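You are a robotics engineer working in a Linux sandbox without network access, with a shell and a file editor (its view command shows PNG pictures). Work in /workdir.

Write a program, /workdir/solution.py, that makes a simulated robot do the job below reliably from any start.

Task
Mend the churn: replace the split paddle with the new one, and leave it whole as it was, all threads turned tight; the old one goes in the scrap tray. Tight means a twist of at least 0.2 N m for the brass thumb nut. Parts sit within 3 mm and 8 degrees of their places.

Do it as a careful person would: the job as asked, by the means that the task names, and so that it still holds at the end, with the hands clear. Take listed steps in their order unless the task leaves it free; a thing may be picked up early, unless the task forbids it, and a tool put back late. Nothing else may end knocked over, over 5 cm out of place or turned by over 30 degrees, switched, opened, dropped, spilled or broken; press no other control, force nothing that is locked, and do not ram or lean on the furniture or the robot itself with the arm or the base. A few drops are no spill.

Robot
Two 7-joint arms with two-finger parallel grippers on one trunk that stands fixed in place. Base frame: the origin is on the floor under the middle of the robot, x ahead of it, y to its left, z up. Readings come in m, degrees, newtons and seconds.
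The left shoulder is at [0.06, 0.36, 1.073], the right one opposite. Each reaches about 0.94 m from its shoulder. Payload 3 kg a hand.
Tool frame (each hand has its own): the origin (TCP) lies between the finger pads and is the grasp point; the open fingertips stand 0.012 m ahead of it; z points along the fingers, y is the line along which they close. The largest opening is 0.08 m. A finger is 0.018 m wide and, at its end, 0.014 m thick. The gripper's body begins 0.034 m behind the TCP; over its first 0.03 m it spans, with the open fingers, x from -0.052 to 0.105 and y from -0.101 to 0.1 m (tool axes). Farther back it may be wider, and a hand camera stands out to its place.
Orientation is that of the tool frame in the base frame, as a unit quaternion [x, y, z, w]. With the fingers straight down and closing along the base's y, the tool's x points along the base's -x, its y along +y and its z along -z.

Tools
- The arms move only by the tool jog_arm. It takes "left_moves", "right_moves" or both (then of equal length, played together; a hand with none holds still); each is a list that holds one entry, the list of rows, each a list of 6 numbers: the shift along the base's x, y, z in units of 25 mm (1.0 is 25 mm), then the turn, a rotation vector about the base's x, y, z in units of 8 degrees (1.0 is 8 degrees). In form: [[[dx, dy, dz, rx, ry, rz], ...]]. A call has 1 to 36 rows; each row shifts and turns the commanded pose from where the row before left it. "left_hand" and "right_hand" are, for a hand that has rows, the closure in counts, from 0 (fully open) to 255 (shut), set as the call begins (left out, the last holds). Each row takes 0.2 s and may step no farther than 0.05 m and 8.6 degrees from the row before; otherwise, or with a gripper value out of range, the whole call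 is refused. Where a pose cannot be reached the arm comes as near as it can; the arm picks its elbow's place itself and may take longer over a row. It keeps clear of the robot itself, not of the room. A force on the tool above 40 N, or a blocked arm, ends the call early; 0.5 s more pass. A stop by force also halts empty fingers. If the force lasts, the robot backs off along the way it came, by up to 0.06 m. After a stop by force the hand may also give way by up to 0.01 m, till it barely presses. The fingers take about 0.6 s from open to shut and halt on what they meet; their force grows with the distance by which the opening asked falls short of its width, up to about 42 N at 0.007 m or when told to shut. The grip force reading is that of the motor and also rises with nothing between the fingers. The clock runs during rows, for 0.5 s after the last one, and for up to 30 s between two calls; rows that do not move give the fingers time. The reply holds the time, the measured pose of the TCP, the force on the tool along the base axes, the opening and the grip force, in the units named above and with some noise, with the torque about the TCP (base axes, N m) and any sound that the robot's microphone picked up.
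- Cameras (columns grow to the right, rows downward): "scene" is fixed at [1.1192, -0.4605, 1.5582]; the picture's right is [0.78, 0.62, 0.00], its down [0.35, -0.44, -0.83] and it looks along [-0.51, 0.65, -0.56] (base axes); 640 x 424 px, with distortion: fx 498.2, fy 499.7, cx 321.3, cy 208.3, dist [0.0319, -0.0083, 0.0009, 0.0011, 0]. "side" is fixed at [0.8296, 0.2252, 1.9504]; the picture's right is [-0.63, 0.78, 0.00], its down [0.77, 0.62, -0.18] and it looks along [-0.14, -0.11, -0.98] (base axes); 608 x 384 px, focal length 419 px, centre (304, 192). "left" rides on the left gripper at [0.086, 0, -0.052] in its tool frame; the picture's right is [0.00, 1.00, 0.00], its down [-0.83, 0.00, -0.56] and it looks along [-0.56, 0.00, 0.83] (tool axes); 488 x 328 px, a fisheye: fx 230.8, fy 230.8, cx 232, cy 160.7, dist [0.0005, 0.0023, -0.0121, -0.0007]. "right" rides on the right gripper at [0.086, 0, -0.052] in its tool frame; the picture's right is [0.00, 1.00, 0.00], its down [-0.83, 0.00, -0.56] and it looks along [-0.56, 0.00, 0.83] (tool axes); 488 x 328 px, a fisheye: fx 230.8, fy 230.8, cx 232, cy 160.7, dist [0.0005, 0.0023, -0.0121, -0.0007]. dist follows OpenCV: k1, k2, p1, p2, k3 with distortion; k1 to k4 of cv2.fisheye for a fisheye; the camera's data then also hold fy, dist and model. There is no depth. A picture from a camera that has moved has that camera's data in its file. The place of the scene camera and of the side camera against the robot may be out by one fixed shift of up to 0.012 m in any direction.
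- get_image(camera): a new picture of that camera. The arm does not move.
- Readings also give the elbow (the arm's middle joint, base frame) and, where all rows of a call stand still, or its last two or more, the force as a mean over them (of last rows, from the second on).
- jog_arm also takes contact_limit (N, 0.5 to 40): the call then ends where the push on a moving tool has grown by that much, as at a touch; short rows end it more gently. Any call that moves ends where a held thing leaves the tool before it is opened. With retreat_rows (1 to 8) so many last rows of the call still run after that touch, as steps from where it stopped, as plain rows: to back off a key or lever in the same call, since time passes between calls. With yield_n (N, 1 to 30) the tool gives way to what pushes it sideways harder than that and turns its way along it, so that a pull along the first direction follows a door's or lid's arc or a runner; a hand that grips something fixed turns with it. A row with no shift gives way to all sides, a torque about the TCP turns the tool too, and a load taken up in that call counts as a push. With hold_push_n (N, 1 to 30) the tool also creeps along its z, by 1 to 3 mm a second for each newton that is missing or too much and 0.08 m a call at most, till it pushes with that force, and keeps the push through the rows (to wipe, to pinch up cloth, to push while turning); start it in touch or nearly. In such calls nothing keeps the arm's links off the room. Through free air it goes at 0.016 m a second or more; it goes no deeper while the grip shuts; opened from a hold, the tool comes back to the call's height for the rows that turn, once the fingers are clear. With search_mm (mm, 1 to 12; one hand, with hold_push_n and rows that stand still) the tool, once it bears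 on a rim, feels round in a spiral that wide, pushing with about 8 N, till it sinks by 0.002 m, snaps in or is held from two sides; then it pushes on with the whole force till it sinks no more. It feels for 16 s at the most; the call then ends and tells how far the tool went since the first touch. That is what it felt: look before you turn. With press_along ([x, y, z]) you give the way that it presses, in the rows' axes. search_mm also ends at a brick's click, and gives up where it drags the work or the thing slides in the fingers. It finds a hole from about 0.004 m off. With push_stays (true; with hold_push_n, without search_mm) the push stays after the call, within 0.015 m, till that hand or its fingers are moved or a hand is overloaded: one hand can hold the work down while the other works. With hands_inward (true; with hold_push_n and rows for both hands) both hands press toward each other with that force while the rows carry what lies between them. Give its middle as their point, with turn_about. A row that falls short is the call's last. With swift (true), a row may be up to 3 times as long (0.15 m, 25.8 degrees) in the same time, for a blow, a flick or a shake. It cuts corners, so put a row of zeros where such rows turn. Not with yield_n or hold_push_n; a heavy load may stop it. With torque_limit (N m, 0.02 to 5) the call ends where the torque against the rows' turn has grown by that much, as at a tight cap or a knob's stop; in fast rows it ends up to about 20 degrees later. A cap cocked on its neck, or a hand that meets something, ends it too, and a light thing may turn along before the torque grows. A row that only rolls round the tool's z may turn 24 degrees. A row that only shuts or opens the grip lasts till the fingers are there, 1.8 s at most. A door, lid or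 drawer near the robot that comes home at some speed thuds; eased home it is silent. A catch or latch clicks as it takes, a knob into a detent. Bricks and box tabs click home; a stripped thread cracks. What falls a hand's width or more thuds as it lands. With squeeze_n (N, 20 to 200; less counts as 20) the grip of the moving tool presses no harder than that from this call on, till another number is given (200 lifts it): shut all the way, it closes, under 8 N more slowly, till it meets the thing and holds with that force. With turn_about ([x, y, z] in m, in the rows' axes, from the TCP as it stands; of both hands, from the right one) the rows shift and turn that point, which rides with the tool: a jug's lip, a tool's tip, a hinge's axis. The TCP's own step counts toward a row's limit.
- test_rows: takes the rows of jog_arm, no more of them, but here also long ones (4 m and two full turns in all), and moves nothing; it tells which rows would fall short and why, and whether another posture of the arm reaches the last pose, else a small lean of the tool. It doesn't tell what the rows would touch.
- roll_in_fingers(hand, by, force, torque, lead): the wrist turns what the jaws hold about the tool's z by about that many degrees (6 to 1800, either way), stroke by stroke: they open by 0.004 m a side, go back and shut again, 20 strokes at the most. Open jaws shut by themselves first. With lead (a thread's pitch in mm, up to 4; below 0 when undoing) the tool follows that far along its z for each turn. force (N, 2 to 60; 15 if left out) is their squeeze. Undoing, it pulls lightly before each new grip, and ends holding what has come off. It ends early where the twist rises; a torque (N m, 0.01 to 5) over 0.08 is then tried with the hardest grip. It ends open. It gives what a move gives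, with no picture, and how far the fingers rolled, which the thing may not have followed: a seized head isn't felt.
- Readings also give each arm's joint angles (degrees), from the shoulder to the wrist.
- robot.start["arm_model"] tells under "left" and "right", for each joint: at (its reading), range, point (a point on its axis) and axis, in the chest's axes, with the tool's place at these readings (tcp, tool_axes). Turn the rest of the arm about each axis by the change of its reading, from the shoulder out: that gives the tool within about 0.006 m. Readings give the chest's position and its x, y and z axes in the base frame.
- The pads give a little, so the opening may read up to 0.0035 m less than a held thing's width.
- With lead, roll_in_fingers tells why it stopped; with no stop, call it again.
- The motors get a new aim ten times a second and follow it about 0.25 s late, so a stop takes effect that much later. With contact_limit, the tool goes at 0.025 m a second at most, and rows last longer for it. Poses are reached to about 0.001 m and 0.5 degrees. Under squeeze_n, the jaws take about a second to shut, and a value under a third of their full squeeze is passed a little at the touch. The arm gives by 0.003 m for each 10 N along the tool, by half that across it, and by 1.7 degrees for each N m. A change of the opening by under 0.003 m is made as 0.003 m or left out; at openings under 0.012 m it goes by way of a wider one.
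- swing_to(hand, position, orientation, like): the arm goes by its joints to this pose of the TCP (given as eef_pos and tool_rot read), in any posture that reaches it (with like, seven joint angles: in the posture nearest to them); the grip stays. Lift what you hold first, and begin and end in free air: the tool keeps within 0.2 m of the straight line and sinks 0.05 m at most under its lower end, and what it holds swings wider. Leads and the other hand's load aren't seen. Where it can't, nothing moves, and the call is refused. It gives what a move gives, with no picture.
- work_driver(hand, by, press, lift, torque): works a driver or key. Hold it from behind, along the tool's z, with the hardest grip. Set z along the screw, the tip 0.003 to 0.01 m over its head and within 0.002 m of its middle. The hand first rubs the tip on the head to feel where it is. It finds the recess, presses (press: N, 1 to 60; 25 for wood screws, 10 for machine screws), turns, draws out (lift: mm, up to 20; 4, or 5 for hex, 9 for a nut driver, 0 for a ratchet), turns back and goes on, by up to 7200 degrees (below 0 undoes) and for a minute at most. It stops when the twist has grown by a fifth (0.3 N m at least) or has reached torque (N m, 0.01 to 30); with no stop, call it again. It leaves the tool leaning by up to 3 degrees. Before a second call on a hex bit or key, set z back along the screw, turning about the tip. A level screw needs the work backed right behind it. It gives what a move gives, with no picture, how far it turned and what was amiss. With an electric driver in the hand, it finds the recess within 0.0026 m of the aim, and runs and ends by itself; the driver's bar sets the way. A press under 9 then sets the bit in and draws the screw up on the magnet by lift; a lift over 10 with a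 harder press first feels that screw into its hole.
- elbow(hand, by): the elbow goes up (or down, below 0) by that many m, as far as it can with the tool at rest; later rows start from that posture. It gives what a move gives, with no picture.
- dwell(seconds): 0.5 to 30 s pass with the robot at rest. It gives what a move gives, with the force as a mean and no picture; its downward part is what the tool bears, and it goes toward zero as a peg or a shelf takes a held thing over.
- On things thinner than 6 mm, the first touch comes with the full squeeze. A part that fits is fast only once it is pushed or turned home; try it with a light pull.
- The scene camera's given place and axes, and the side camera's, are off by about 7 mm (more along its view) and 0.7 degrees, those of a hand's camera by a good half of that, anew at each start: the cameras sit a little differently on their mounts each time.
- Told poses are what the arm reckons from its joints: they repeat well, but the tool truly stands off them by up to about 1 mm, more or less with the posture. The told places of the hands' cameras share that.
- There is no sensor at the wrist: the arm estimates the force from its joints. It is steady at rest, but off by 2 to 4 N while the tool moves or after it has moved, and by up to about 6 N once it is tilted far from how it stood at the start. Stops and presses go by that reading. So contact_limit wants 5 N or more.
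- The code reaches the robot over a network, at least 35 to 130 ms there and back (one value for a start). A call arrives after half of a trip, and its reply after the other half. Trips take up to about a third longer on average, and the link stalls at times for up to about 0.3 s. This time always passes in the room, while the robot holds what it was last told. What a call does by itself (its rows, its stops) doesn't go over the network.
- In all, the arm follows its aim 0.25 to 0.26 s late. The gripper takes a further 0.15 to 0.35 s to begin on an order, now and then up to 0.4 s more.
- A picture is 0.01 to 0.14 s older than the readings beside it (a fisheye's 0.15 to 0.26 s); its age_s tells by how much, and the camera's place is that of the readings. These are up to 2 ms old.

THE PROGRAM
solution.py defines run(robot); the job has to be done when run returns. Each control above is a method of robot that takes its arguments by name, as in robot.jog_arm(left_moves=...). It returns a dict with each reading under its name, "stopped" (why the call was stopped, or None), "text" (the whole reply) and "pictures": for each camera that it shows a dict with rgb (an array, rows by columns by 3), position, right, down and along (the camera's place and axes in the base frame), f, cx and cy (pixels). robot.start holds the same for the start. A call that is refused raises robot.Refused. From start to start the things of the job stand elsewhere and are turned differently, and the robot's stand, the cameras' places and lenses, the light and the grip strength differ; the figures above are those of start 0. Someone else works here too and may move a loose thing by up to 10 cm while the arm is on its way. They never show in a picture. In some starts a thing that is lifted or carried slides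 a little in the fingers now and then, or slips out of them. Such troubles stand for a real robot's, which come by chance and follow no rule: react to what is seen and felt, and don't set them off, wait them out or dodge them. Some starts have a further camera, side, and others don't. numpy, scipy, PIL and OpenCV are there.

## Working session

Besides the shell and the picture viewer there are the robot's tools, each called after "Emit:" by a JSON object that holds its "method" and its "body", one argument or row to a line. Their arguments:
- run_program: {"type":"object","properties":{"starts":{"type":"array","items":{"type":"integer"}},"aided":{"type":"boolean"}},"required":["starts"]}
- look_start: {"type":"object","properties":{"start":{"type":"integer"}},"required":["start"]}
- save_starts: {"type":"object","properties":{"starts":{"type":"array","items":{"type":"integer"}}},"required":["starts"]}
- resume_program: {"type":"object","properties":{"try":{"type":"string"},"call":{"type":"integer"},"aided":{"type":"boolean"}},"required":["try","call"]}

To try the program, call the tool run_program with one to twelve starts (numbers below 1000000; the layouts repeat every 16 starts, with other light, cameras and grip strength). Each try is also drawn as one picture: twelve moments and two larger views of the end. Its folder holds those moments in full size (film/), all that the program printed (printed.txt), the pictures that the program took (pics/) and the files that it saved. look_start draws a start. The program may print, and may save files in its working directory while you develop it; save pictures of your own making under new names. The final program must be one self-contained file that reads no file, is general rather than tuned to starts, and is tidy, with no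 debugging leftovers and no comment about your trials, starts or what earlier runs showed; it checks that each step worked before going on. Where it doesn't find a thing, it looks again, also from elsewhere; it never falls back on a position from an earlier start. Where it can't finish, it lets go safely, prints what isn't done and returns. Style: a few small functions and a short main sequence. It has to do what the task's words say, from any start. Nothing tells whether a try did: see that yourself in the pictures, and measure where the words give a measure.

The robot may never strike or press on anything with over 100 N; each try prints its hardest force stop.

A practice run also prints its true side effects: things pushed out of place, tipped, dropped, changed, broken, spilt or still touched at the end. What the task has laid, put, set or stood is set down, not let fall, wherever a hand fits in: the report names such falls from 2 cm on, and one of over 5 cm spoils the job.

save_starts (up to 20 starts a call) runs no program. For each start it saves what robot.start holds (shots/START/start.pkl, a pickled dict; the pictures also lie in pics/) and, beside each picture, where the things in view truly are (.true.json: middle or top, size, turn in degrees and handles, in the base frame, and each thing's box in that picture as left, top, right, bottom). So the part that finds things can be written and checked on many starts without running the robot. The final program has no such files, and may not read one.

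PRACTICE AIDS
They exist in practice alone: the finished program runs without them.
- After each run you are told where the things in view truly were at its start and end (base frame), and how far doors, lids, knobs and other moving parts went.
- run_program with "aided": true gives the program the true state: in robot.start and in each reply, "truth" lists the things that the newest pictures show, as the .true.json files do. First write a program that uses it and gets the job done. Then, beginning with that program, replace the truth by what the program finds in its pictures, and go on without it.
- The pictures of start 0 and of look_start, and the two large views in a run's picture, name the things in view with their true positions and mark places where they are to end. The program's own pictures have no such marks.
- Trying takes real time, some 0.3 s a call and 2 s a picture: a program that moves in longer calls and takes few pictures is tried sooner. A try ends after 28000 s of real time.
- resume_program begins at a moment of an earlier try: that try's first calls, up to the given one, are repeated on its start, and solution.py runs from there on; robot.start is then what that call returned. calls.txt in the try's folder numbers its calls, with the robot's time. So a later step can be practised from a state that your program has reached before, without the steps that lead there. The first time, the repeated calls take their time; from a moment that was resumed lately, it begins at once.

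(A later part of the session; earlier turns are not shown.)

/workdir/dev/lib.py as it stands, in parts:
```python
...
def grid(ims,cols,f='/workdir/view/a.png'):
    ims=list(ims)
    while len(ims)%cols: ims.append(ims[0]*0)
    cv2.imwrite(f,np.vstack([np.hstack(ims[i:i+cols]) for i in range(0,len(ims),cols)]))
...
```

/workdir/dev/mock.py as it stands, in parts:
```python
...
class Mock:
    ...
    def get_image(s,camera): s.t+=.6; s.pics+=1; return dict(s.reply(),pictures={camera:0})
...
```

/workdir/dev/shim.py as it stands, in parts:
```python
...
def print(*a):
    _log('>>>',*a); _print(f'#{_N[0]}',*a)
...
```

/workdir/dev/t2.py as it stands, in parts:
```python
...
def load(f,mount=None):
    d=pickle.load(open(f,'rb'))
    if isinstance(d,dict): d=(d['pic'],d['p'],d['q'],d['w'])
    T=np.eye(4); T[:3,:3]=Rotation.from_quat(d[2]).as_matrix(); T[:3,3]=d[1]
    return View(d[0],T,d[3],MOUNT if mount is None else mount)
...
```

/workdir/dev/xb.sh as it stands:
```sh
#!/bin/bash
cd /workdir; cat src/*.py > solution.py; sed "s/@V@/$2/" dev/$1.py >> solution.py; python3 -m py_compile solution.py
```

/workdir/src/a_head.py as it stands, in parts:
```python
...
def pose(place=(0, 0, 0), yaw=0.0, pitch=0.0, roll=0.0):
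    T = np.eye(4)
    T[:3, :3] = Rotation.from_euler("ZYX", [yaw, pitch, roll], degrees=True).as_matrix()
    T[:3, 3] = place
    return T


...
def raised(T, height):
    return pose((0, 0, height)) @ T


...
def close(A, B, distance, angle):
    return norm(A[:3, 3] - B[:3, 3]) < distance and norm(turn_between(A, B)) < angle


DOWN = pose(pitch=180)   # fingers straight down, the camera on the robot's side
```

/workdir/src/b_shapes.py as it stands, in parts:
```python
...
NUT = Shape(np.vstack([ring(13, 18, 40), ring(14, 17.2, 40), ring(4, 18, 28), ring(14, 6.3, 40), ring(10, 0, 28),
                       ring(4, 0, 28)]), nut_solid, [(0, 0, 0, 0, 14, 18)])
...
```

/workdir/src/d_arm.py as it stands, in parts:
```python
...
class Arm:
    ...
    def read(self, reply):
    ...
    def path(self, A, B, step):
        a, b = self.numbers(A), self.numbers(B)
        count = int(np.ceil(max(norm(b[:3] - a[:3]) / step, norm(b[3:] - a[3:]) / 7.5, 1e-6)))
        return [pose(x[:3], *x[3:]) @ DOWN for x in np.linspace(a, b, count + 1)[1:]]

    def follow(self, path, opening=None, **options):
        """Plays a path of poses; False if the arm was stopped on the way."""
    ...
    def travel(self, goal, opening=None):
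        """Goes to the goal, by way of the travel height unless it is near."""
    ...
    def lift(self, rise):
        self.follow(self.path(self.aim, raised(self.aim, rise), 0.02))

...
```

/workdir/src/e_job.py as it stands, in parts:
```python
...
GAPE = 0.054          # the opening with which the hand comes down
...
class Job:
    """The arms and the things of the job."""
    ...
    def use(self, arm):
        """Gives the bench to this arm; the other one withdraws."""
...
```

Emit:
{"method": "run_program", "body": {
  "starts": [14,20,21,24,26,38,41,28,27,29,30,32],
  "aided": true
}}

```text
start 14: the program ran to its end; ended at 324 s after 179 calls; force stops 0; side effects: none; picture: runs/019_start14/film.png
truly, at the start (base frame, m): new paddle middle [0.657, -0.218, 0.882], turned -62.0 degrees; brass thumb nut middle [0.68, 0.05, 1.017], turned -90.0 degrees; split paddle middle [0.68, 0.05, 0.986], turned -90.0 degrees; scrap tray top [0.794, 0.23, 0.864], turned -85.0 degrees
truly, at the end (base frame, m): new paddle middle [0.68, 0.05, 0.986], turned 0.0 degrees; brass thumb nut middle [0.68, 0.05, 1.017], turned 9.0 degrees; split paddle middle [0.795, 0.231, 0.886], turned -145.0 degrees; scrap tray top [0.794, 0.23, 0.864], turned -85.0 degrees
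truly, parts that move: ripening tomato tray slides from 0 (shut) to 270 (open) mm: 0 at the start, 0 to 0 on the way, 0 at the end; keeper tray slides from 0 (shut) to 270 (open) mm: 0.1 at the start, 0.1 to 0.1 on the way, 0.1 at the end; pippin tray slides from 0 (shut) to 270 (open) mm: 0 at the start, 0 to 0 on the way, 0 at the end; pearmain tray slides from 0 (shut) to 270 (open) mm: 0 at the start, 0 to 0 on the way, 0 at the end; produce scale pan slides from -1 (shut) to 14 (open) mm: 0 at the start, 0 to 0 on the way, 0 at the end; winter lemon tray slides from 0 (shut) to 270 (open) mm: 0 at the start, 0 to 0 on the way, 0 at the end; early quince tray slides from 0 (shut) to 270 (open) mm: 0 at the start, 0 to 0 on the way, 0 at the end
#56 the thumb nut slipped out of the fingers; looking for it
#176 The thumb nut is home and stands a twist of 0.40 N m.
#176 The churn is mended.
robot time 324.1

start 20: the program ran to its end; ended at 173 s after 92 calls; force stops 0; side effects: none; picture: runs/019_start20/film.png
truly, at the start (base frame, m): new paddle middle [0.802, -0.18, 0.882], turned 114.0 degrees; brass thumb nut middle [0.68, 0.05, 1.017], turned -90.0 degrees; split paddle middle [0.68, 0.05, 0.986], turned -90.0 degrees; scrap tray top [0.697, 0.249, 0.864], turned -93.0 degrees; scrap tray middle [0.697, 0.249, 0.871], turned -93.0 degrees
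truly, at the end (base frame, m): new paddle middle [0.802, -0.18, 0.882], turned 114.0 degrees; brass thumb nut middle [0.678, 0.31, 0.878], turned 170.0 degrees; split paddle middle [0.68, 0.05, 0.986], turned -90.0 degrees; scrap tray top [0.696, 0.247, 0.864], turned -92.0 degrees
truly, parts that move: ripening tomato tray slides from 0 (shut) to 270 (open) mm: 0 at the start, 0 to 0 on the way, 0 at the end; keeper tray slides from 0 (shut) to 270 (open) mm: 0.1 at the start, 0.1 to 0.1 on the way, 0.1 at the end; pippin tray slides from 0 (shut) to 270 (open) mm: 0 at the start, 0 to 0 on the way, 0 at the end; produce scale pan slides from -1 (shut) to 14 (open) mm: 0 at the start, 0 to 0 on the way, 0 at the end; pearmain tray slides from 0 (shut) to 270 (open) mm: 0 at the start, 0 to 0 on the way, 0 at the end
#58 the thumb nut slipped out of the fingers; looking for it
#89 Stopped: the thumb nut is nowhere to be seen. Not done: park nut, scrap old paddle, fit new paddle, seat nut, tighten nut
robot time 172.5

start 21: the program ran to its end; ended at 302 s after 181 calls; force stops 0; side effects: none; picture: runs/019_start21/film.png
truly, at the start (base frame, m): new paddle middle [0.67, -0.081, 0.882], turned 50.0 degrees; brass thumb nut middle [0.68, 0.05, 1.017], turned -90.0 degrees; split paddle middle [0.68, 0.05, 0.986], turned -90.0 degrees; scrap tray top [0.761, 0.342, 0.864], turned -101.0 degrees; scrap tray middle [0.761, 0.342, 0.871], turned -101.0 degrees
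truly, at the end (base frame, m): new paddle middle [0.68, 0.05, 0.986], turned 0.0 degrees; brass thumb nut middle [0.68, 0.05, 1.017], turned 22.0 degrees; split paddle middle [0.767, 0.343, 0.886], turned -132.0 degrees; scrap tray top [0.761, 0.342, 0.864], turned -101.0 degrees
truly, parts that move: ripening tomato tray slides from 0 (shut) to 270 (open) mm: 0 at the start, 0 to 0 on the way, 0 at the end; keeper tray slides from 0 (shut) to 270 (open) mm: 0.1 at the start, 0.1 to 0.1 on the way, 0.1 at the end; pippin tray slides from 0 (shut) to 270 (open) mm: 0 at the start, 0 to 0 on the way, 0 at the end; pearmain tray slides from 0 (shut) to 270 (open) mm: 0 at the start, 0 to 0 on the way, 0 at the end; winter lemon tray slides from 0 (shut) to 270 (open) mm: 0 at the start, 0 to 0 on the way, 0 at the end
#178 The thumb nut is home and stands a twist of 0.44 N m.
#178 The churn is mended.
robot time 302.5

start 24: the program ran to its end; ended at 117 s after 64 calls; force stops 0; side effects: none; picture: runs/019_start24/film.png
truly, at the start (base frame, m): new paddle middle [0.775, 0.135, 0.882], turned -154.0 degrees; brass thumb nut middle [0.63, 0.2, 1.017], turned -90.0 degrees; split paddle middle [0.63, 0.2, 0.986], turned -90.0 degrees; scrap tray top [0.65, 0.384, 0.864], turned -80.0 degrees
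truly, at the end (base frame, m): new paddle middle [0.775, 0.135, 0.882], turned -154.0 degrees; brass thumb nut middle [0.623, 0.11, 0.869], turned 82.0 degrees; split paddle middle [0.63, 0.2, 0.986], turned -90.0 degrees; scrap tray top [0.65, 0.384, 0.864], turned -80.0 degrees
truly, parts that move: ripening tomato tray slides from 0 (shut) to 270 (open) mm: 0 at the start, 0 to 0 on the way, 0 at the end; keeper tray slides from 0 (shut) to 270 (open) mm: 0.1 at the start, 0.1 to 0.1 on the way, 0.1 at the end
#59 the thumb nut slipped out of the fingers; looking for it
#61 Stopped: neither hand gets at the thumb nut. Not done: park nut, scrap old paddle, fit new paddle, seat nut, tighten nut
robot time 117.0

start 26: the program ran to its end; ended at 316 s after 183 calls; force stops 0; side effects: none; picture: runs/019_start26/film.png
truly, at the start (base frame, m): new paddle middle [0.711, -0.148, 0.882], turned -116.0 degrees; brass thumb nut middle [0.68, 0.1, 1.017], turned -90.0 degrees; split paddle middle [0.68, 0.1, 0.986], turned -90.0 degrees; scrap tray top [0.822, 0.3, 0.864], turned -72.0 degrees
truly, at the end (base frame, m): new paddle middle [0.68, 0.1, 0.986], turned 0.0 degrees; brass thumb nut middle [0.68, 0.1, 1.017], turned 93.0 degrees; split paddle middle [0.823, 0.301, 0.886], turned -42.0 degrees; scrap tray top [0.822, 0.3, 0.864], turned -72.0 degrees
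truly, parts that move: keeper tray slides from 0 (shut) to 270 (open) mm: 0.1 at the start, 0.1 to 0.1 on the way, 0.1 at the end; ripening tomato tray slides from 0 (shut) to 270 (open) mm: 0 at the start, 0 to 0 on the way, 0 at the end; pippin tray slides from 0 (shut) to 270 (open) mm: 0 at the start, 0 to 0 on the way, 0 at the end; pearmain tray slides from 0 (shut) to 270 (open) mm: 0 at the start, 0 to 0 on the way, 0 at the end; produce scale pan slides from -1 (shut) to 14 (open) mm: 0 at the start, 0 to 0 on the way, 0 at the end; winter lemon tray slides from 0 (shut) to 270 (open) mm: 0 at the start, 0 to 0 on the way, 0 at the end; early quince tray slides from 0 (shut) to 270 (open) mm: 0 at the start, 0 to 0 on the way, 0 at the end
#57 the thumb nut slipped out of the fingers; looking for it
#180 The thumb nut is home and stands a twist of 0.37 N m.
#180 The churn is mended.
robot time 316.3

start 38: the program ran to its end; ended at 177 s after 114 calls; force stops 0; side effects: none; picture: runs/019_start38/film.png
truly, at the start (base frame, m): new paddle middle [0.747, -0.127, 0.882], turned -144.0 degrees; brass thumb nut middle [0.68, 0.15, 1.017], turned -90.0 degrees; split paddle middle [0.68, 0.15, 0.986], turned -90.0 degrees; scrap tray top [0.753, 0.389, 0.864], turned -99.0 degrees
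truly, at the end (base frame, m): new paddle middle [0.747, -0.127, 0.882], turned -144.0 degrees; brass thumb nut middle [0.651, 0.252, 0.869], turned -19.0 degrees; split paddle middle [0.68, 0.15, 0.986], turned -90.0 degrees; scrap tray top [0.753, 0.389, 0.864], turned -99.0 degrees
truly, parts that move: ripening tomato tray slides from 0 (shut) to 270 (open) mm: 0 at the start, 0 to 0 on the way, 0 at the end; keeper tray slides from 0 (shut) to 270 (open) mm: 0.1 at the start, 0.1 to 0.1 on the way, 0.1 at the end; pippin tray slides from 0 (shut) to 270 (open) mm: 0 at the start, 0 to 0 on the way, 0 at the end; pearmain tray slides from 0 (shut) to 270 (open) mm: 0 at the start, 0 to 0 on the way, 0 at the end; winter lemon tray slides from 0 (shut) to 270 (open) mm: 0 at the start, 0 to 0 on the way, 0 at the end
#60 the thumb nut slipped out of the fingers; looking for it
#111 Stopped: the thumb nut cannot be picked up. Not done: park nut, scrap old paddle, fit new paddle, seat nut, tighten nut
robot time 177.1

start 41: the program ran to its end; ended at 324 s after 182 calls; force stops 0; side effects: none; picture: runs/019_start41/film.png
truly, at the start (base frame, m): new paddle middle [0.851, -0.03, 0.882], turned -10.0 degrees; brass thumb nut middle [0.68, 0.05, 1.017], turned -90.0 degrees; split paddle middle [0.68, 0.05, 0.986], turned -90.0 degrees; scrap tray top [0.746, 0.23, 0.864], turned -96.0 degrees
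truly, at the end (base frame, m): new paddle middle [0.68, 0.05, 0.986], turned -90.0 degrees; brass thumb nut middle [0.68, 0.05, 1.017], turned 20.0 degrees; split paddle middle [0.75, 0.231, 0.886], turned -36.0 degrees; scrap tray top [0.746, 0.23, 0.864], turned -96.0 degrees
truly, parts that move: keeper tray slides from 0 (shut) to 270 (open) mm: 0.1 at the start, 0.1 to 0.1 on the way, 0.1 at the end; ripening tomato tray slides from 0 (shut) to 270 (open) mm: 0 at the start, 0 to 0 on the way, 0 at the end; pippin tray slides from 0 (shut) to 270 (open) mm: 0 at the start, 0 to 0 on the way, 0 at the end; pearmain tray slides from 0 (shut) to 270 (open) mm: 0 at the start, 0 to 0 on the way, 0 at the end; produce scale pan slides from -1 (shut) to 14 (open) mm: 0 at the start, 0 to 0 on the way, 0 at the end; winter lemon tray slides from 0 (shut) to 270 (open) mm: 0 at the start, 0 to 0 on the way, 0 at the end
#179 The thumb nut is home and stands a twist of 0.34 N m.
#179 The churn is mended.
robot time 324.3

start 28: the program ran to its end; ended at 299 s after 169 calls; force stops 0; side effects: none; picture: runs/019_start28/film.png
truly, at the start (base frame, m): new paddle middle [0.65, 0.087, 0.882], turned 140.0 degrees; brass thumb nut middle [0.63, 0.2, 1.017], turned -90.0 degrees; split paddle middle [0.63, 0.2, 0.986], turned -90.0 degrees; scrap tray top [0.743, 0.461, 0.864], turned -67.0 degrees
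truly, at the end (base frame, m): new paddle middle [0.63, 0.2, 0.986], turned 90.0 degrees; brass thumb nut middle [0.63, 0.2, 1.017], turned 6.0 degrees; split paddle middle [0.746, 0.46, 0.886], turned -127.0 degrees; scrap tray top [0.743, 0.461, 0.864], turned -67.0 degrees
truly, parts that move: ripening tomato tray slides from 0 (shut) to 270 (open) mm: 0 at the start, 0 to 0 on the way, 0 at the end; keeper tray slides from 0 (shut) to 270 (open) mm: 0.1 at the start, 0.1 to 0.1 on the way, 0.1 at the end; pippin tray slides from 0 (shut) to 270 (open) mm: 0 at the start, 0 to 0 on the way, 0 at the end; pearmain tray slides from 0 (shut) to 270 (open) mm: 0 at the start, 0 to 0 on the way, 0 at the end; winter lemon tray slides from 0 (shut) to 270 (open) mm: 0 at the start, 0 to 0 on the way, 0 at the end
#166 The thumb nut is home and stands a twist of 0.40 N m.
#166 The churn is mended.
robot time 298.7

start 27: the program ran to its end; ended at 306 s after 178 calls; force stops 0; side effects: none; picture: runs/019_start27/film.png
truly, at the start (base frame, m): new paddle middle [0.821, -0.094, 0.882], turned 18.0 degrees; brass thumb nut middle [0.68, 0.1, 1.017], turned -90.0 degrees; split paddle middle [0.68, 0.1, 0.986], turned -90.0 degrees; scrap tray top [0.726, 0.371, 0.864], turned -96.0 degrees
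truly, at the end (base frame, m): new paddle middle [0.68, 0.1, 0.986], turned 89.0 degrees; brass thumb nut middle [0.68, 0.1, 1.017], turned 12.0 degrees; split paddle middle [0.727, 0.371, 0.886], turned -126.0 degrees; scrap tray top [0.726, 0.371, 0.864], turned -96.0 degrees
truly, parts that move: ripening tomato tray slides from 0 (shut) to 270 (open) mm: 0 at the start, 0 to 0 on the way, 0 at the end; keeper tray slides from 0 (shut) to 270 (open) mm: 0.1 at the start, 0.1 to 0.1 on the way, 0.1 at the end; winter lemon tray slides from 0 (shut) to 270 (open) mm: 0 at the start, 0 to 0 on the way, 0 at the end; early quince tray slides from 0 (shut) to 270 (open) mm: 0 at the start, 0 to 0 on the way, 0 at the end; pippin tray slides from 0 (shut) to 270 (open) mm: 0 at the start, 0 to 0 on the way, 0 at the end; pearmain tray slides from 0 (shut) to 270 (open) mm: 0 at the start, 0 to 0 on the way, 0 at the end; produce scale pan slides from -1 (shut) to 14 (open) mm: 0 at the start, 0 to 0 on the way, 0 at the end
#175 The thumb nut is home and stands a twist of 0.48 N m.
#175 The churn is mended.
robot time 306.4

start 29: the program ran to its end; ended at 316 s after 171 calls; force stops 0; side effects: none; picture: runs/019_start29/film.png
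truly, at the start (base frame, m): new paddle middle [0.755, -0.086, 0.882], turned 110.0 degrees; brass thumb nut middle [0.68, 0.05, 1.017], turned -90.0 degrees; split paddle middle [0.68, 0.05, 0.986], turned -90.0 degrees; scrap tray top [0.7, 0.244, 0.864], turned -74.0 degrees; scrap tray middle [0.7, 0.244, 0.871], turned -74.0 degrees
truly, at the end (base frame, m): new paddle middle [0.68, 0.05, 0.986], turned -90.0 degrees; brass thumb nut middle [0.68, 0.05, 1.017], turned 21.0 degrees; split paddle middle [0.702, 0.246, 0.886], turned -134.0 degrees; scrap tray top [0.7, 0.244, 0.864], turned -74.0 degrees
truly, parts that move: ripening tomato tray slides from 0 (shut) to 270 (open) mm: 0 at the start, 0 to 0 on the way, 0 at the end; keeper tray slides from 0 (shut) to 270 (open) mm: 0.1 at the start, 0.1 to 0.1 on the way, 0.1 at the end; pippin tray slides from 0 (shut) to 270 (open) mm: 0 at the start, 0 to 0 on the way, 0 at the end; pearmain tray slides from 0 (shut) to 270 (open) mm: 0 at the start, 0 to 0 on the way, 0 at the end; winter lemon tray slides from 0 (shut) to 270 (open) mm: 0 at the start, 0 to 0 on the way, 0 at the end; produce scale pan slides from -1 (shut) to 14 (open) mm: 0 at the start, 0 to 0 on the way, 0 at the end; early quince tray slides from 0 (shut) to 270 (open) mm: 0 at the start, 0 to 0 on the way, 0 at the end
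#168 The thumb nut is home and stands a twist of 0.36 N m.
#168 The churn is mended.
robot time 316.1

start 30: the program ran to its end; ended at 159 s after 82 calls; force stops 0; side effects: dasher nut on the floor; picture: runs/019_start30/film.png
truly, at the start (base frame, m): new paddle middle [0.657, -0.218, 0.882], turned -62.0 degrees; brass thumb nut middle [0.68, 0.05, 1.017], turned -90.0 degrees; split paddle middle [0.68, 0.05, 0.986], turned -90.0 degrees; scrap tray top [0.794, 0.23, 0.864], turned -85.0 degrees
truly, at the end (base frame, m): new paddle middle [0.657, -0.218, 0.882], turned -62.0 degrees; brass thumb nut middle [4.654, -1.623, 0.016], turned 96.0 degrees; split paddle middle [0.68, 0.05, 0.986], turned -90.0 degrees; scrap tray top [0.794, 0.23, 0.864], turned -85.0 degrees
truly, parts that move: ripening tomato tray slides from 0 (shut) to 270 (open) mm: 0 at the start, 0 to 0 on the way, 0 at the end; keeper tray slides from 0 (shut) to 270 (open) mm: 0.1 at the start, 0.1 to 0.1 on the way, 0.1 at the end; pippin tray slides from 0 (shut) to 270 (open) mm: 0 at the start, 0 to 0 on the way, 0 at the end; winter lemon tray slides from 0 (shut) to 270 (open) mm: 0 at the start, 0 to 0 on the way, 0 at the end; early quince tray slides from 0 (shut) to 270 (open) mm: 0 at the start, 0 to 0 on the way, 0 at the end
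#56 the thumb nut slipped out of the fingers; looking for it
#79 Stopped: the thumb nut is nowhere to be seen. Not done: park nut, scrap old paddle, fit new paddle, seat nut, tighten nut
robot time 159.1

start 32: the program ran to its end; ended at 304 s after 175 calls; force stops 0; side effects: none; picture: runs/019_start32/film.png
truly, at the start (base frame, m): new paddle middle [0.77, -0.102, 0.882], turned -137.0 degrees; brass thumb nut middle [0.73, 0.05, 1.017], turned -90.0 degrees; split paddle middle [0.73, 0.05, 0.986], turned -90.0 degrees; scrap tray top [0.826, 0.339, 0.864], turned -118.0 degrees
truly, at the end (base frame, m): new paddle middle [0.73, 0.05, 0.986], turned 0.0 degrees; brass thumb nut middle [0.73, 0.05, 1.017], turned 20.0 degrees; split paddle middle [0.828, 0.339, 0.886], turned -58.0 degrees; scrap tray top [0.826, 0.339, 0.864], turned -118.0 degrees
truly, parts that move: ripening tomato tray slides from 0 (shut) to 270 (open) mm: 0 at the start, 0 to 0 on the way, 0 at the end; keeper tray slides from 0 (shut) to 270 (open) mm: 0.1 at the start, 0.1 to 0.1 on the way, 0.1 at the end; pippin tray slides from 0 (shut) to 270 (open) mm: 0 at the start, 0 to 0 on the way, 0 at the end; pearmain tray slides from 0 (shut) to 270 (open) mm: 0 at the start, 0 to 0 on the way, 0 at the end; winter lemon tray slides from 0 (shut) to 270 (open) mm: 0 at the start, 0 to 0 on the way, 0 at the end
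#172 The thumb nut is home and stands a twist of 0.50 N m.
#172 The churn is mended.
robot time 304.2
```

```bash
cd /workdir; for s in 14 20 24 26 38 30; do echo ==== $s; grep -B6 -A4 "slipped" runs/019_start$s/log.txt | sed -E "s/'new paddle': \([^)]*\),//; s/, 'split paddle.*//; s/ T\[[^]]*\]//; s/ q7 [-0-9.]*//" | cut -c1-230; done; echo; echo OLD 20; grep -B4 -A4 "== park_nut" runs/016_start20/log.txt | cut -c1-200
```

```text
==== 14
#54 t101.0 L jog_ n13 d[0.0,-0.0,1.0,0.0,0.0,294.0] {} -> [679.9,49.9,1032.7,75.8,-0.2,0.0] F[0.3,-1.3,-1.3] w0.0274 g39.1 
#55 t102.6 L jog_ n5 d[0.0,0.0,20.0,-0.0,-0.0,0.0] {'contact_limit': 8} -> [679.8,50.1,1052.9,75.6,-0.2,0.0] F[-0.7,-0.8,-2.1] w0.0274 g39.0 
   places {'churn': [679.8, 49.9, 860.4, -0.4, 0.0, 0.0], 'scrap tray': [789.6, 225.4, 858.4, 95.1, 0.0, 0.0]
===== park_nut
#56 t105.5 L jog_ n19 d[-2.9,335.9,-126.2,-0.1,-0.1,-75.4] {} -> [676.4,365.3,1081.2,4.6,0.1,-0.2] F[0.4,-0.5,-1.6] w0.0 g27.1 STOP stopped in row 12 (left hand): the held thing left the tool; the commanded pose is now the measure
      | heard: thud
>>> the thumb nut slipped out of the fingers; looking for it
#57 t107.0 L jog_ n1 d[0.0,0.0,0.0,0.0,0.0,0.0] {'left_hand': 0} -> [676.5,365.8,1081.0,4.6,0.1,-0.1] F[0.5,-0.3,-1.0] w0.0798 g0.0 
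#58 t107.0 L get_ n0 d[0.0,0.0,0.0,0.0,0.0,0.0] {'camera': 'left'} -> [676.5,365.8,1081.0,4.6,0.1,-0.1] F[0.5,-0.3,-1.0] w0.0798 g0.0 
      truth { 'thumb nut': ([0.677, 0.327, 0.869], 17.0, 0)
      find_near thumb nut: [684.2, 47.1, 1014.7, -0.4, 0.0, 0.0] support 0.00 cpu 0.1
==== 20
#56 t100.9 L jog_ n13 d[0.0,-0.0,1.0,0.0,0.0,294.0] {} -> [680.2,50.2,1033.0,75.5,0.1,-0.1] F[-1.8,-1.7,-2.0] w0.0273 g43.4 
#57 t102.5 L jog_ n5 d[0.0,0.0,20.0,0.0,-0.0,0.0] {'contact_limit': 8} -> [680.3,51.2,1053.2,75.0,-0.0,-0.2] F[1.5,-1.1,-3.0] w0.0273 g43.3 
   places {'churn': [680.0, 50.0, 860.8, -0.2, 0.0, 0.0], 'scrap tray': [696.0, 247.2, 858.8, 87.5, 0.0, 0.0]
===== park_nut
#58 t104.5 L jog_ n19 d[16.7,358.2,-126.9,-0.0,-0.0,-75.4] {} -> [688.9,224.3,1080.2,38.2,0.1,-0.3] F[0.6,0.4,0.5] w0.0 g31.3 STOP stopped in row 7 (left hand): the held thing left the tool; the commanded pose is now the measured 
      | heard: thud
>>> the thumb nut slipped out of the fingers; looking for it
#59 t105.9 L jog_ n1 d[0.0,0.0,0.0,0.0,0.0,0.0] {'left_hand': 0} -> [688.8,224.8,1080.2,38.2,0.1,-0.3] F[1.4,-0.2,-0.1] w0.0797 g0.0 
#60 t105.9 L get_ n0 d[0.0,0.0,0.0,0.0,0.0,0.0] {'camera': 'left'} -> [688.8,224.8,1080.2,38.2,0.1,-0.3] F[1.4,-0.2,-0.1] w0.0797 g0.0 
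      truth { 'thumb nut': ([0.678, 0.31, 0.878], 170.0, 90)
      find_near thumb nut: [690.2, 48.2, 1016.9, -0.2, 0.0, 0.0] support 0.00 cpu 0.1
==== 24
#57 t103.1 L jog_ n13 d[0.0,-0.0,1.0,0.0,-0.0,294.0] {} -> [629.7,199.8,1032.8,86.4,-0.2,0.0] F[3.4,2.8,-1.2] w0.027 g43.4 
#58 t104.7 L jog_ n5 d[0.0,0.0,20.0,0.0,-0.0,-0.0] {'contact_limit': 8} -> [628.7,198.6,1053.2,86.0,-0.2,0.0] F[0.6,0.4,-0.5] w0.027 g42.8 
   places {'churn': [629.7, 199.6, 860.3, -0.0, 0.0, 0.0], 'scrap tray': [645.1, 381.7, 859.8, 100.0, 0.0, 0.0]
===== park_nut
#59 t106.0 L jog_ n20 d[-2.1,-180.4,-126.5,0.0,-0.0,-86.3] {} -> [628.6,167.1,1080.5,70.7,0.0,0.2] F[-1.0,-1.3,1.0] w0.0 g33.4 STOP stopped in row 4 (left hand): the held thing left the tool; the commanded pose is now the measured
      | heard: thud
>>> the thumb nut slipped out of the fingers; looking for it
#60 t107.6 L jog_ n1 d[0.0,0.0,0.0,0.0,0.0,0.0] {'left_hand': 0} -> [628.7,167.1,1080.7,70.8,0.0,0.2] F[-1.0,-1.6,1.4] w0.0799 g0.0 
#61 t107.6 L get_ n0 d[0.0,0.0,0.0,0.0,0.0,0.0] {'camera': 'left'} -> [628.7,167.1,1080.7,70.8,0.0,0.2] F[-1.0,-1.6,1.4] w0.0799 g0.0 
      truth { 'thumb nut': ([0.623, 0.11, 0.869], 82.0, 0)
      find_near thumb nut: [626.3, 210.6, 1015.8, -0.0, 0.0, 0.0] support 0.18 cpu 0.1
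==== 26
#54 t95.2 L jog_ n1 d[0.0,0.0,0.0,0.0,0.0,0.0] {'left_hand': 255} -> [680.4,99.9,1031.4,144.8,0.2,-0.1] F[-3.1,-1.3,-0.2] w0.0273 g39.5 
#55 t98.4 L jog_ n13 d[0.0,-0.0,1.0,-0.0,-0.0,294.0] {} -> [680.2,100.2,1032.6,79.4,0.3,-0.2] F[-3.1,-1.4,-0.6] w0.0273 g40.2 
#56 t100.0 L jog_ n5 d[0.0,0.0,20.0,0.0,-0.0,0.0] {'contact_limit': 8} -> [681.5,101.1,1053.2,79.1,0.2,-0.3] F[-0.6,-1.1,-0.8] w0.0278 g0.0 
   places {'churn': [680.2, 100.3, 860.3, 0.1, 0.0, 0.0], 'scrap tray': [824.2, 301.6, 858.4, 108.9, 0.0, 0.0]
===== park_nut
#57 t100.5 L jog_ n23 d[-20.1,160.4,-126.5,-0.0,-0.0,-109.3] {} -> [681.3,100.9,1060.3,79.1,0.2,-0.3] F[-1.1,-1.1,0.1] w0.0 g28.3 STOP stopped in row 1 (left hand): the held thing left the tool; the commanded pose is now the measu
>>> the thumb nut slipped out of the fingers; looking for it
#58 t102.1 L jog_ n1 d[0.0,0.0,0.0,0.0,0.0,0.0] {'left_hand': 0} -> [681.5,101.1,1060.4,79.1,0.2,-0.3] F[-1.2,-0.8,-2.1] w0.0801 g0.0 
#59 t102.1 L get_ n0 d[0.0,0.0,0.0,0.0,0.0,0.0] {'camera': 'left'} -> [681.5,101.1,1060.4,79.1,0.2,-0.3] F[-1.2,-0.8,-2.1] w0.0801 g0.0 
      truth { 'thumb nut': ([0.68, 0.1, 1.024], 95.0, 0)
      find_near thumb nut: [679.9, 99.2, 1016.5, 0.1, 0.0, 0.0] support 0.82 cpu 0.2
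==== 38
#58 t98.4 L jog_ n13 d[0.0,0.0,1.0,0.0,-0.0,294.0] {} -> [679.9,150.9,1032.6,83.7,0.0,0.0] F[0.6,3.3,-0.7] w0.0274 g35.6 
#59 t100.0 L jog_ n5 d[0.0,0.0,20.0,0.0,-0.0,0.0] {'contact_limit': 8} -> [679.5,150.1,1052.9,83.4,0.0,0.2] F[-0.4,0.3,-0.9] w0.0274 g35.1 
   places {'churn': [680.0, 150.7, 860.6, -0.0, 0.0, 0.0], 'scrap tray': [752.5, 387.2, 858.5, 81.2, 0.0, 0.0]
===== park_nut
#60 t103.9 L jog_ n32 d[-41.9,139.1,-126.8,-0.0,0.0,-173.3] {} -> [651.5,246.9,1079.9,-36.8,-0.0,0.3] F[-0.9,-0.4,-0.5] w0.0 g26.8 STOP stopped in row 18 (left hand): the held thing left the tool; the commanded pose is now the mea
      | heard: thud
>>> the thumb nut slipped out of the fingers; looking for it
#61 t105.5 L jog_ n1 d[0.0,0.0,0.0,0.0,0.0,0.0] {'left_hand': 0} -> [651.5,246.5,1079.8,-36.9,0.0,0.4] F[-1.1,-1.4,0.1] w0.0799 g0.0 
#62 t105.5 L get_ n0 d[0.0,0.0,0.0,0.0,0.0,0.0] {'camera': 'left'} -> [651.5,246.5,1079.8,-36.9,0.0,0.4] F[-1.1,-1.4,0.1] w0.0799 g0.0 
      truth { 'thumb nut': ([0.651, 0.252, 0.869], -19.0, 0)
      find_near thumb nut: [675.5, 163.0, 1015.2, -0.0, 0.0, 0.0] support 0.26 cpu 0.1
==== 30
#54 t95.5 L jog_ n13 d[0.0,0.0,1.0,0.0,0.0,294.0] {} -> [679.7,50.7,1033.2,75.0,-0.0,-0.2] F[2.8,3.0,1.2] w0.0274 g43.0 
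#55 t97.1 L jog_ n5 d[0.0,0.0,20.0,0.0,-0.0,0.0] {'contact_limit': 8} -> [678.8,49.7,1053.6,74.9,-0.0,-0.2] F[1.4,1.3,0.2] w0.0274 g43.2 
   places {'churn': [679.7, 50.1, 861.0, -0.2, 0.0, 0.0], 'scrap tray': [796.1, 227.5, 858.8, 95.3, 0.0, 0.0]
===== park_nut
#56 t100.5 L jog_ n19 d[-0.3,317.6,-127.2,-0.0,0.0,-75.4] {} -> [679.2,367.5,1033.7,-0.2,0.2,0.1] F[1.4,-0.3,0.8] w0.0 g29.9 STOP stopped in row 14 (left hand): the held thing left the tool; the commanded pose is now the measured 
      | heard: thud
>>> the thumb nut slipped out of the fingers; looking for it
#57 t102.1 L jog_ n1 d[0.0,0.0,0.0,0.0,0.0,0.0] {'left_hand': 0} -> [679.1,367.4,1033.3,-0.2,0.2,0.1] F[1.3,0.1,0.8] w0.0799 g0.1 
      | heard: thud, thud, thud, thud
#58 t102.1 L get_ n0 d[0.0,0.0,0.0,0.0,0.0,0.0] {'camera': 'left'} -> [679.1,367.4,1033.3,-0.2,0.2,0.1] F[1.3,0.1,0.8] w0.0799 g0.1 
      truth { 'thumb nut': ([1.76, 0.486, 0.044], 71.0, 69)

OLD 20
#56 t97.4 L jog_ n1 d[0.0,0.0,0.0,0.0,0.0,0.0] {'left_hand': 255} -> [680.3,49.6,1032.2,141.1,-0.4,-0.1] F[0.5,0.2,-1.2] T[-0.21,0.24,0.05] w0.0273 g42.7 q7 -180.4 
#57 t100.6 L jog_ n13 d[0.0,-0.0,1.0,-0.0,0.0,294.0] {} -> [679.9,49.8,1032.6,75.5,-0.2,-0.1] F[1.4,-0.2,-0.7] T[-0.24,0.12,-0.02] w0.0273 g43.1 q7 100.5 
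#58 t102.2 L jog_ n5 d[0.0,0.0,20.0,0.0,0.0,0.0] {'contact_limit': 8} -> [680.5,49.7,1053.4,75.2,-0.2,-0.1] F[2.2,-1.0,-1.2] T[-0.06,0.29,0.12] w0.0273 g43.3 q7 100.5 
   places {'churn': [680.0, 49.9, 860.6, -0.3, 0.0, 0.0], 'scrap tray': [696.1, 247.2, 857.9, 87.4, 0.0, 0.0], 'split paddle': [680.0, 49.9, 964.6, -0.3, 0.0, 0.0], 'new paddle': [798.1, -182.6, 860.0
===== park_nut
#59 t106.6 L jog_ n19 d[16.9,359.3,-126.6,-0.2,-0.0,-75.7] {} -> [696.9,409.9,926.1,0.1,-0.2,-0.1] F[0.8,-1.6,-0.5] T[0.01,0.09,0.06] w0.0273 g42.9 q7 -7.1 
#60 t106.6 L get_ n0 d[0.0,0.0,0.0,0.0,0.0,0.0] {'camera': 'left'} -> [696.9,409.9,926.1,0.1,-0.2,-0.1] F[0.8,-1.6,-0.5] T[0.01,0.09,0.06] w0.0273 g42.9 q7 -7.1 
      truth {'new paddle': ([0.802, -0.18, 0.882], 114.0, 0), 'thumb nut': ([0.697, 0.41, 0.918], 28.0, 0), 'split paddle': ([0.68, 0.05, 0.986], -90.0, 0), 'scrap tray': ([0.697, 0.249, 0.871], -93.0
      find_in_hand thumb nut: [697.2, 410.0, 910.2, 0.1, -0.1, -0.2] support 0.82 cpu 0.0
```

```bash
cd /workdir
cat > dev/x2.py <<'EOF'

def run(robot):
    job=Job(robot); arm=job.arms['right']; job.use(arm)
    for flip,leans in((0,(0,10,20,25,30,35,40,50)),(180,(0,20,30,40,45,50,55,60,70))):
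        arm.travel(pose((.76,-.2,1.0))@pose(yaw=flip)@DOWN,.028)
        for lean in leans:
            x=.76+.0016*lean
            h=max(.02,(.105 if flip==0 else .06)*np.sin(np.radians(lean))-.034*np.cos(np.radians(lean))+.015)
            G=pose((x,-.2,.86+h))@pose(pitch=-lean)@pose(yaw=flip)@DOWN
            arm.follow(arm.path(arm.aim,raised(G,.02),.03)+[G,G])
            ok=close(arm.tool,G,.004,2)
            arm.follow(arm.path(arm.aim,raised(arm.aim,-h),.002),contact_limit=6)
            rep=robot.dwell(seconds=.5); arm.read(rep)
            print(flip,lean,ok,'h %.1f'%((arm.tool[2,3]-.86)*1e3),'lean %.1f'%np.degrees(np.arccos(-arm.tool[2,2])),rep['right_force'],rep['right_ft_torque'],rep['right_joint angles'])
            if lean in(0,40): robot.get_image(camera='scene')
            arm.aim=arm.tool; arm.lift(.04)
EOF
dev/xb.sh x2
```

```text
(no output)
```

Emit:
{"method": "run_program", "body": {
  "starts": [1],
  "aided": true
}}

```text
start 1: the program ran to its end; ended at 128 s after 75 calls; force stops 0; side effects: none; picture: runs/020_start1/film.png
truly, at the start (base frame, m): new paddle middle [0.755, 0.025, 0.882], turned -69.0 degrees; brass thumb nut middle [0.73, 0.15, 1.017], turned -90.0 degrees; split paddle middle [0.73, 0.15, 0.986], turned -90.0 degrees; scrap tray top [0.784, 0.35, 0.864], turned -79.0 degrees; scrap tray middle [0.784, 0.35, 0.871], turned -79.0 degrees
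truly, at the end (base frame, m): new paddle middle [0.755, 0.025, 0.882], turned -69.0 degrees; brass thumb nut middle [0.73, 0.15, 1.017], turned -90.0 degrees; split paddle middle [0.73, 0.15, 0.986], turned -90.0 degrees; scrap tray top [0.784, 0.35, 0.864], turned -79.0 degrees; ripening tomato tray middle [0.835, -0.07, 0.723], slid to 0.0 (shut 0.0, open 0.27); quince middle [1.162, -0.204, 0.904], turned 21.0 degrees; quince middle [1.162, -0.116, 0.904], turned 179.0 degrees; winter lemon tray middle [0.835, -0.07, 0.614], slid to 0.0 (shut 0.0, open 0.27); quince middle [1.25, -0.204, 0.904], turned -50.0 degrees; quince tray middle [1.25, -0.16, 0.885], turned -180.0 degrees; quince middle [1.25, -0.116, 0.904], turned 162.0 degrees; early quince tray middle [0.835, -0.07, 0.505], slid to 0.0 (shut 0.0, open 0.27)
truly, parts that move: ripening tomato tray slides from 0 (shut) to 270 (open) mm: 0 at the start, 0 to 0 on the way, 0 at the end; winter lemon tray slides from 0 (shut) to 270 (open) mm: 0 at the start, 0 to 0 on the way, 0 at the end; early quince tray slides from 0 (shut) to 270 (open) mm: 0 at the start, 0 to 0 on the way, 0 at the end
0 0 True h 12.1 lean 0.1 [0.2, 1.0, -1.9] [-0.05, 0.15, 0.0] [14.9, 43.0, -2.5, 84.7, 2.2, 52.4, 11.7]
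0 10 True h 13.3 lean 10.1 [1.2, -0.4, -1.2] [0.0, 0.19, 0.03] [16.1, 41.2, -3.8, 90.7, 0.3, 38.3, 13.4]
0 20 True h 14.2 lean 19.9 [0.7, -1.4, -0.3] [0.18, 0.17, 0.05] [17.8, 41.3, -5.9, 94.4, -2.3, 25.1, 16.0]
0 25 True h 14.6 lean 25.2 [0.1, 0.2, -0.8] [-0.05, -0.01, -0.07] [18.9, 41.9, -7.4, 96.0, -3.7, 17.8, 17.5]
0 30 True h 14.6 lean 29.9 [0.5, -0.3, -0.7] [-0.04, 0.01, -0.08] [20.4, 43.0, -9.4, 96.7, -4.9, 11.7, 19.5]
0 35 True h 14.8 lean 35.2 [0.1, 0.6, -0.6] [0.07, 0.04, 0.0] [22.5, 44.7, -12.4, 97.0, -5.9, 4.9, 22.0]
0 40 True h 22.6 lean 39.5 [0.1, 0.3, 0.9] [-0.12, 0.18, -0.21] [25.2, 45.7, -15.9, 97.2, -6.4, 0.1, 24.2]
0 50 True h 41.7 lean 50.2 [0.7, -1.4, -1.0] [0.07, 0.05, 0.09] [31.3, 49.6, -24.5, 96.5, -4.6, -11.4, 27.9]
180 0 True h 12.2 lean 0.3 [-0.5, 1.1, -0.7] [-0.14, -0.04, 0.08] [-15.9, 50.7, 38.4, 83.0, -34.3, 58.5, -149.4]
180 20 True h 14.4 lean 20.0 [0.2, -1.0, 0.6] [0.07, 0.19, 0.06] [-14.4, 47.0, 31.8, 91.6, -47.3, 33.6, -138.1]
180 30 True h 14.8 lean 29.8 [-0.4, -1.3, 0.2] [0.09, 0.02, -0.07] [-10.1, 46.5, 24.5, 92.0, -57.0, 22.8, -127.8]
180 40 True h 14.8 lean 39.9 [1.2, -1.3, -1.6] [0.02, -0.03, 0.03] [-2.5, 47.3, 12.8, 89.1, -71.6, 11.7, -109.9]
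180 45 True h 14.7 lean 45.5 [1.3, -1.4, -1.6] [0.16, -0.04, 0.1] [3.6, 48.1, 4.1, 85.8, -84.7, 6.8, -93.1]
180 50 True h 14.4 lean 49.5 [0.2, -1.7, 0.4] [0.08, 0.05, 0.04] [6.9, 50.1, -0.5, 81.1, -97.2, 4.4, -78.5]
180 55 True h 16.6 lean 55.0 [0.4, -0.6, -1.0] [0.02, -0.11, -0.07] [8.2, 51.2, -0.9, 77.2, -116.4, 6.9, -58.1]
180 60 True h 22.1 lean 59.9 [0.8, -2.0, 0.5] [0.06, 0.04, 0.1] [6.8, 51.7, 2.4, 75.5, -130.3, 10.7, -46.8]
180 70 True h 33.3 lean 70.2 [0.8, -1.6, -0.1] [-0.05, -0.04, -0.02] [4.6, 51.9, 8.0, 76.3, -149.3, 21.8, -31.6]
```

```bash
cd /workdir
grep -A22 "slipped" runs/019_start38/log.txt | sed -E "s/'new paddle': \([^)]*\),//; s/, 'split paddle.*//; s/ T\[[^]]*\]//; s/ q7 [-0-9.]*//" | grep -v truth | cut -c1-200 | tail -17
cat > dev/v1.py <<'EOF'
exec(open('dev/lib.py').read())
ims=[]
for s,ns in((20,(60,62)),(24,(61,)),(38,(62,64)),(14,(58,))):
    L=pickle.load(open(f'runs/019_start{s}/log.pkl','rb'))
    for e in L:
        if e['n'] in ns: ims.append(e['pic']['rgb'][:,:,::-1].copy())
grid(ims,3)
EOF
python3 dev/v1.py; ls runs/020_start1/pics | head -20
```

```text
      find_near thumb nut: [675.5, 163.0, 1015.2, -0.0, 0.0, 0.0] support 0.26 cpu 0.1
      find thumb nut: [651.6, 252.3, 859.1, 0.0, 0.0, 0.0] support 0.79 cpu 0.8
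#63 t113.0 L jog_ n22 d[0.1,5.4,-154.8,-6.4,30.4,96.9] {'left_hand': 83} -> [651.6,252.5,925.1,59.9,35.1,-0.1] F[-1.2,0.7,0.5] w0.054 g0.1 
#64 t113.0 L get_ n0 d[0.0,0.0,0.0,0.0,0.0,0.0] {'camera': 'left'} -> [651.6,252.5,925.1,59.9,35.1,-0.1] F[-1.2,0.7,0.5] w0.054 g0.1 
      find_near thumb nut: [651.8, 253.4, 860.2, 0.0, 0.0, 0.0] support 0.83 cpu 0.2
#65 t113.9 L jog_ n1 d[0.2,1.1,1.1,0.0,-0.0,-0.0] {} -> [652.3,253.3,926.4,59.9,35.1,-0.1] F[-0.3,1.7,0.0] w0.054 g0.0 
#66 t116.9 L jog_ n11 d[0.0,0.0,-50.2,0.0,0.0,0.0] {'contact_limit': 8} -> [652.2,254.2,880.4,59.9,35.1,-0.1] F[-1.2,0.0,-1.1] w0.054 g0.1 STOP stopped in row 11 (left hand): the force on the tool cha
#67 t118.0 L jog_ n1 d[0.0,0.0,-4.2,0.0,-0.0,-0.0] {'contact_limit': 8} -> [652.4,254.1,880.4,59.9,35.0,-0.2] F[-1.1,0.6,-0.9] w0.054 g0.0 STOP stopped in row 1 (left hand): the force on the tool chan
#68 t118.7 L jog_ n1 d[0.0,0.0,0.0,0.0,0.0,0.0] {'left_hand': 83} -> [652.1,254.0,880.5,60.0,35.1,-0.1] F[0.0,1.7,-1.1] w0.054 g0.2 
#69 t119.9 L jog_ n3 d[0.0,0.0,44.7,0.0,0.0,-0.0] {} -> [652.1,254.0,924.3,60.0,35.1,-0.0] F[-1.1,-0.8,-2.0] w0.054 g0.1 
#70 t121.9 L jog_ n2 d[-0.6,-0.7,1.1,0.1,0.1,-0.1] {'left_hand': 83} -> [651.2,252.5,925.4,60.4,35.0,0.6] F[-0.9,0.6,0.1] w0.054 g0.1 
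#71 t121.9 L get_ n0 d[0.0,0.0,0.0,0.0,0.0,0.0] {'camera': 'left'} -> [651.2,252.5,925.4,60.4,35.0,0.6] F[-0.9,0.6,0.1] w0.054 g0.1 
      find_near thumb nut: [652.0, 253.3, 859.9, 0.0, 0.0, 0.0] support 0.85 cpu 0.2
#72 t122.9 L jog_ n1 d[0.3,-0.1,-0.3,0.0,0.0,-0.0] {} -> [651.4,252.5,925.5,60.4,35.0,0.6] F[-0.8,0.6,0.0] w0.054 g0.0 
#73 t125.5 L jog_ n10 d[0.0,0.0,-49.6,0.0,0.0,0.0] {'contact_limit': 8} -> [651.9,252.8,881.8,60.4,35.0,0.6] F[-1.1,-0.3,0.8] w0.054 g0.2 STOP stopped in row 10 (left hand): the force on the tool chan
#74 t126.7 L jog_ n2 d[0.0,0.0,-5.9,-0.0,0.0,0.0] {'contact_limit': 8} -> [652.1,252.7,881.6,59.9,35.1,-0.1] F[-2.9,-0.9,-0.3] w0.054 g0.0 STOP stopped in row 2 (left hand): the force on the tool chan
#75 t127.4 L jog_ n1 d[0.0,0.0,0.0,0.0,0.0,0.0] {'left_hand': 83} -> [652.1,252.7,881.7,60.1,35.0,0.2] F[-2.7,-1.2,-0.1] w0.054 g0.1 
000_left.json
000_left.png
000_right.json
000_right.png
000_scene.json
000_scene.png
000_side.json
000_side.png
008_scene.json
008_scene.png
039_scene.json
039_scene.png
051_scene.json
051_scene.png
067_scene.json
067_scene.png
```

View /workdir/view/a.png

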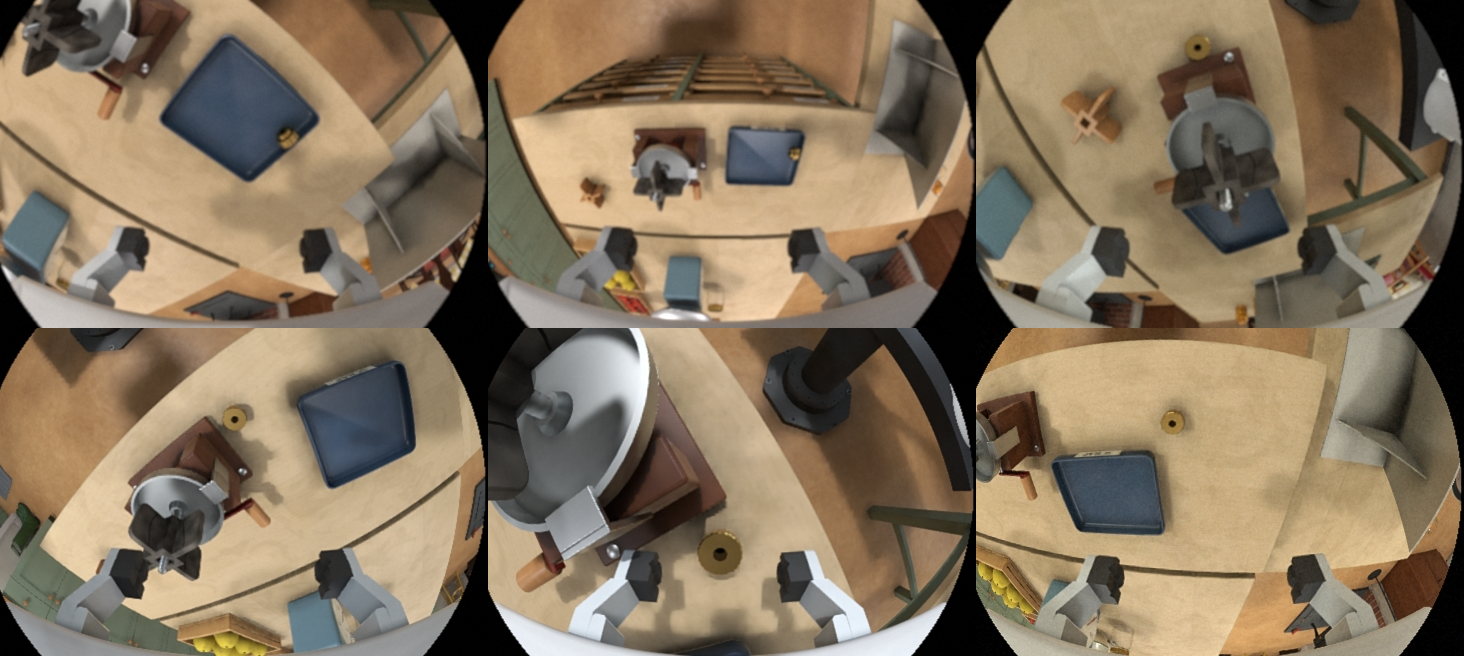

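```bash
cd /workdir && python3 - <<'EOF'
import cv2,numpy as np
ims=[]
for f in('008','039','051','067'):
    im=cv2.imread(f'runs/020_start1/pics/{f}_scene.png'); ims.append(cv2.resize(im[100:380,30:350],None,fx=1.2,fy=1.2,interpolation=cv2.INTER_CUBIC))
cv2.imwrite('view/a.png',np.hstack(ims))
EOF
```

```text
(no output)
```

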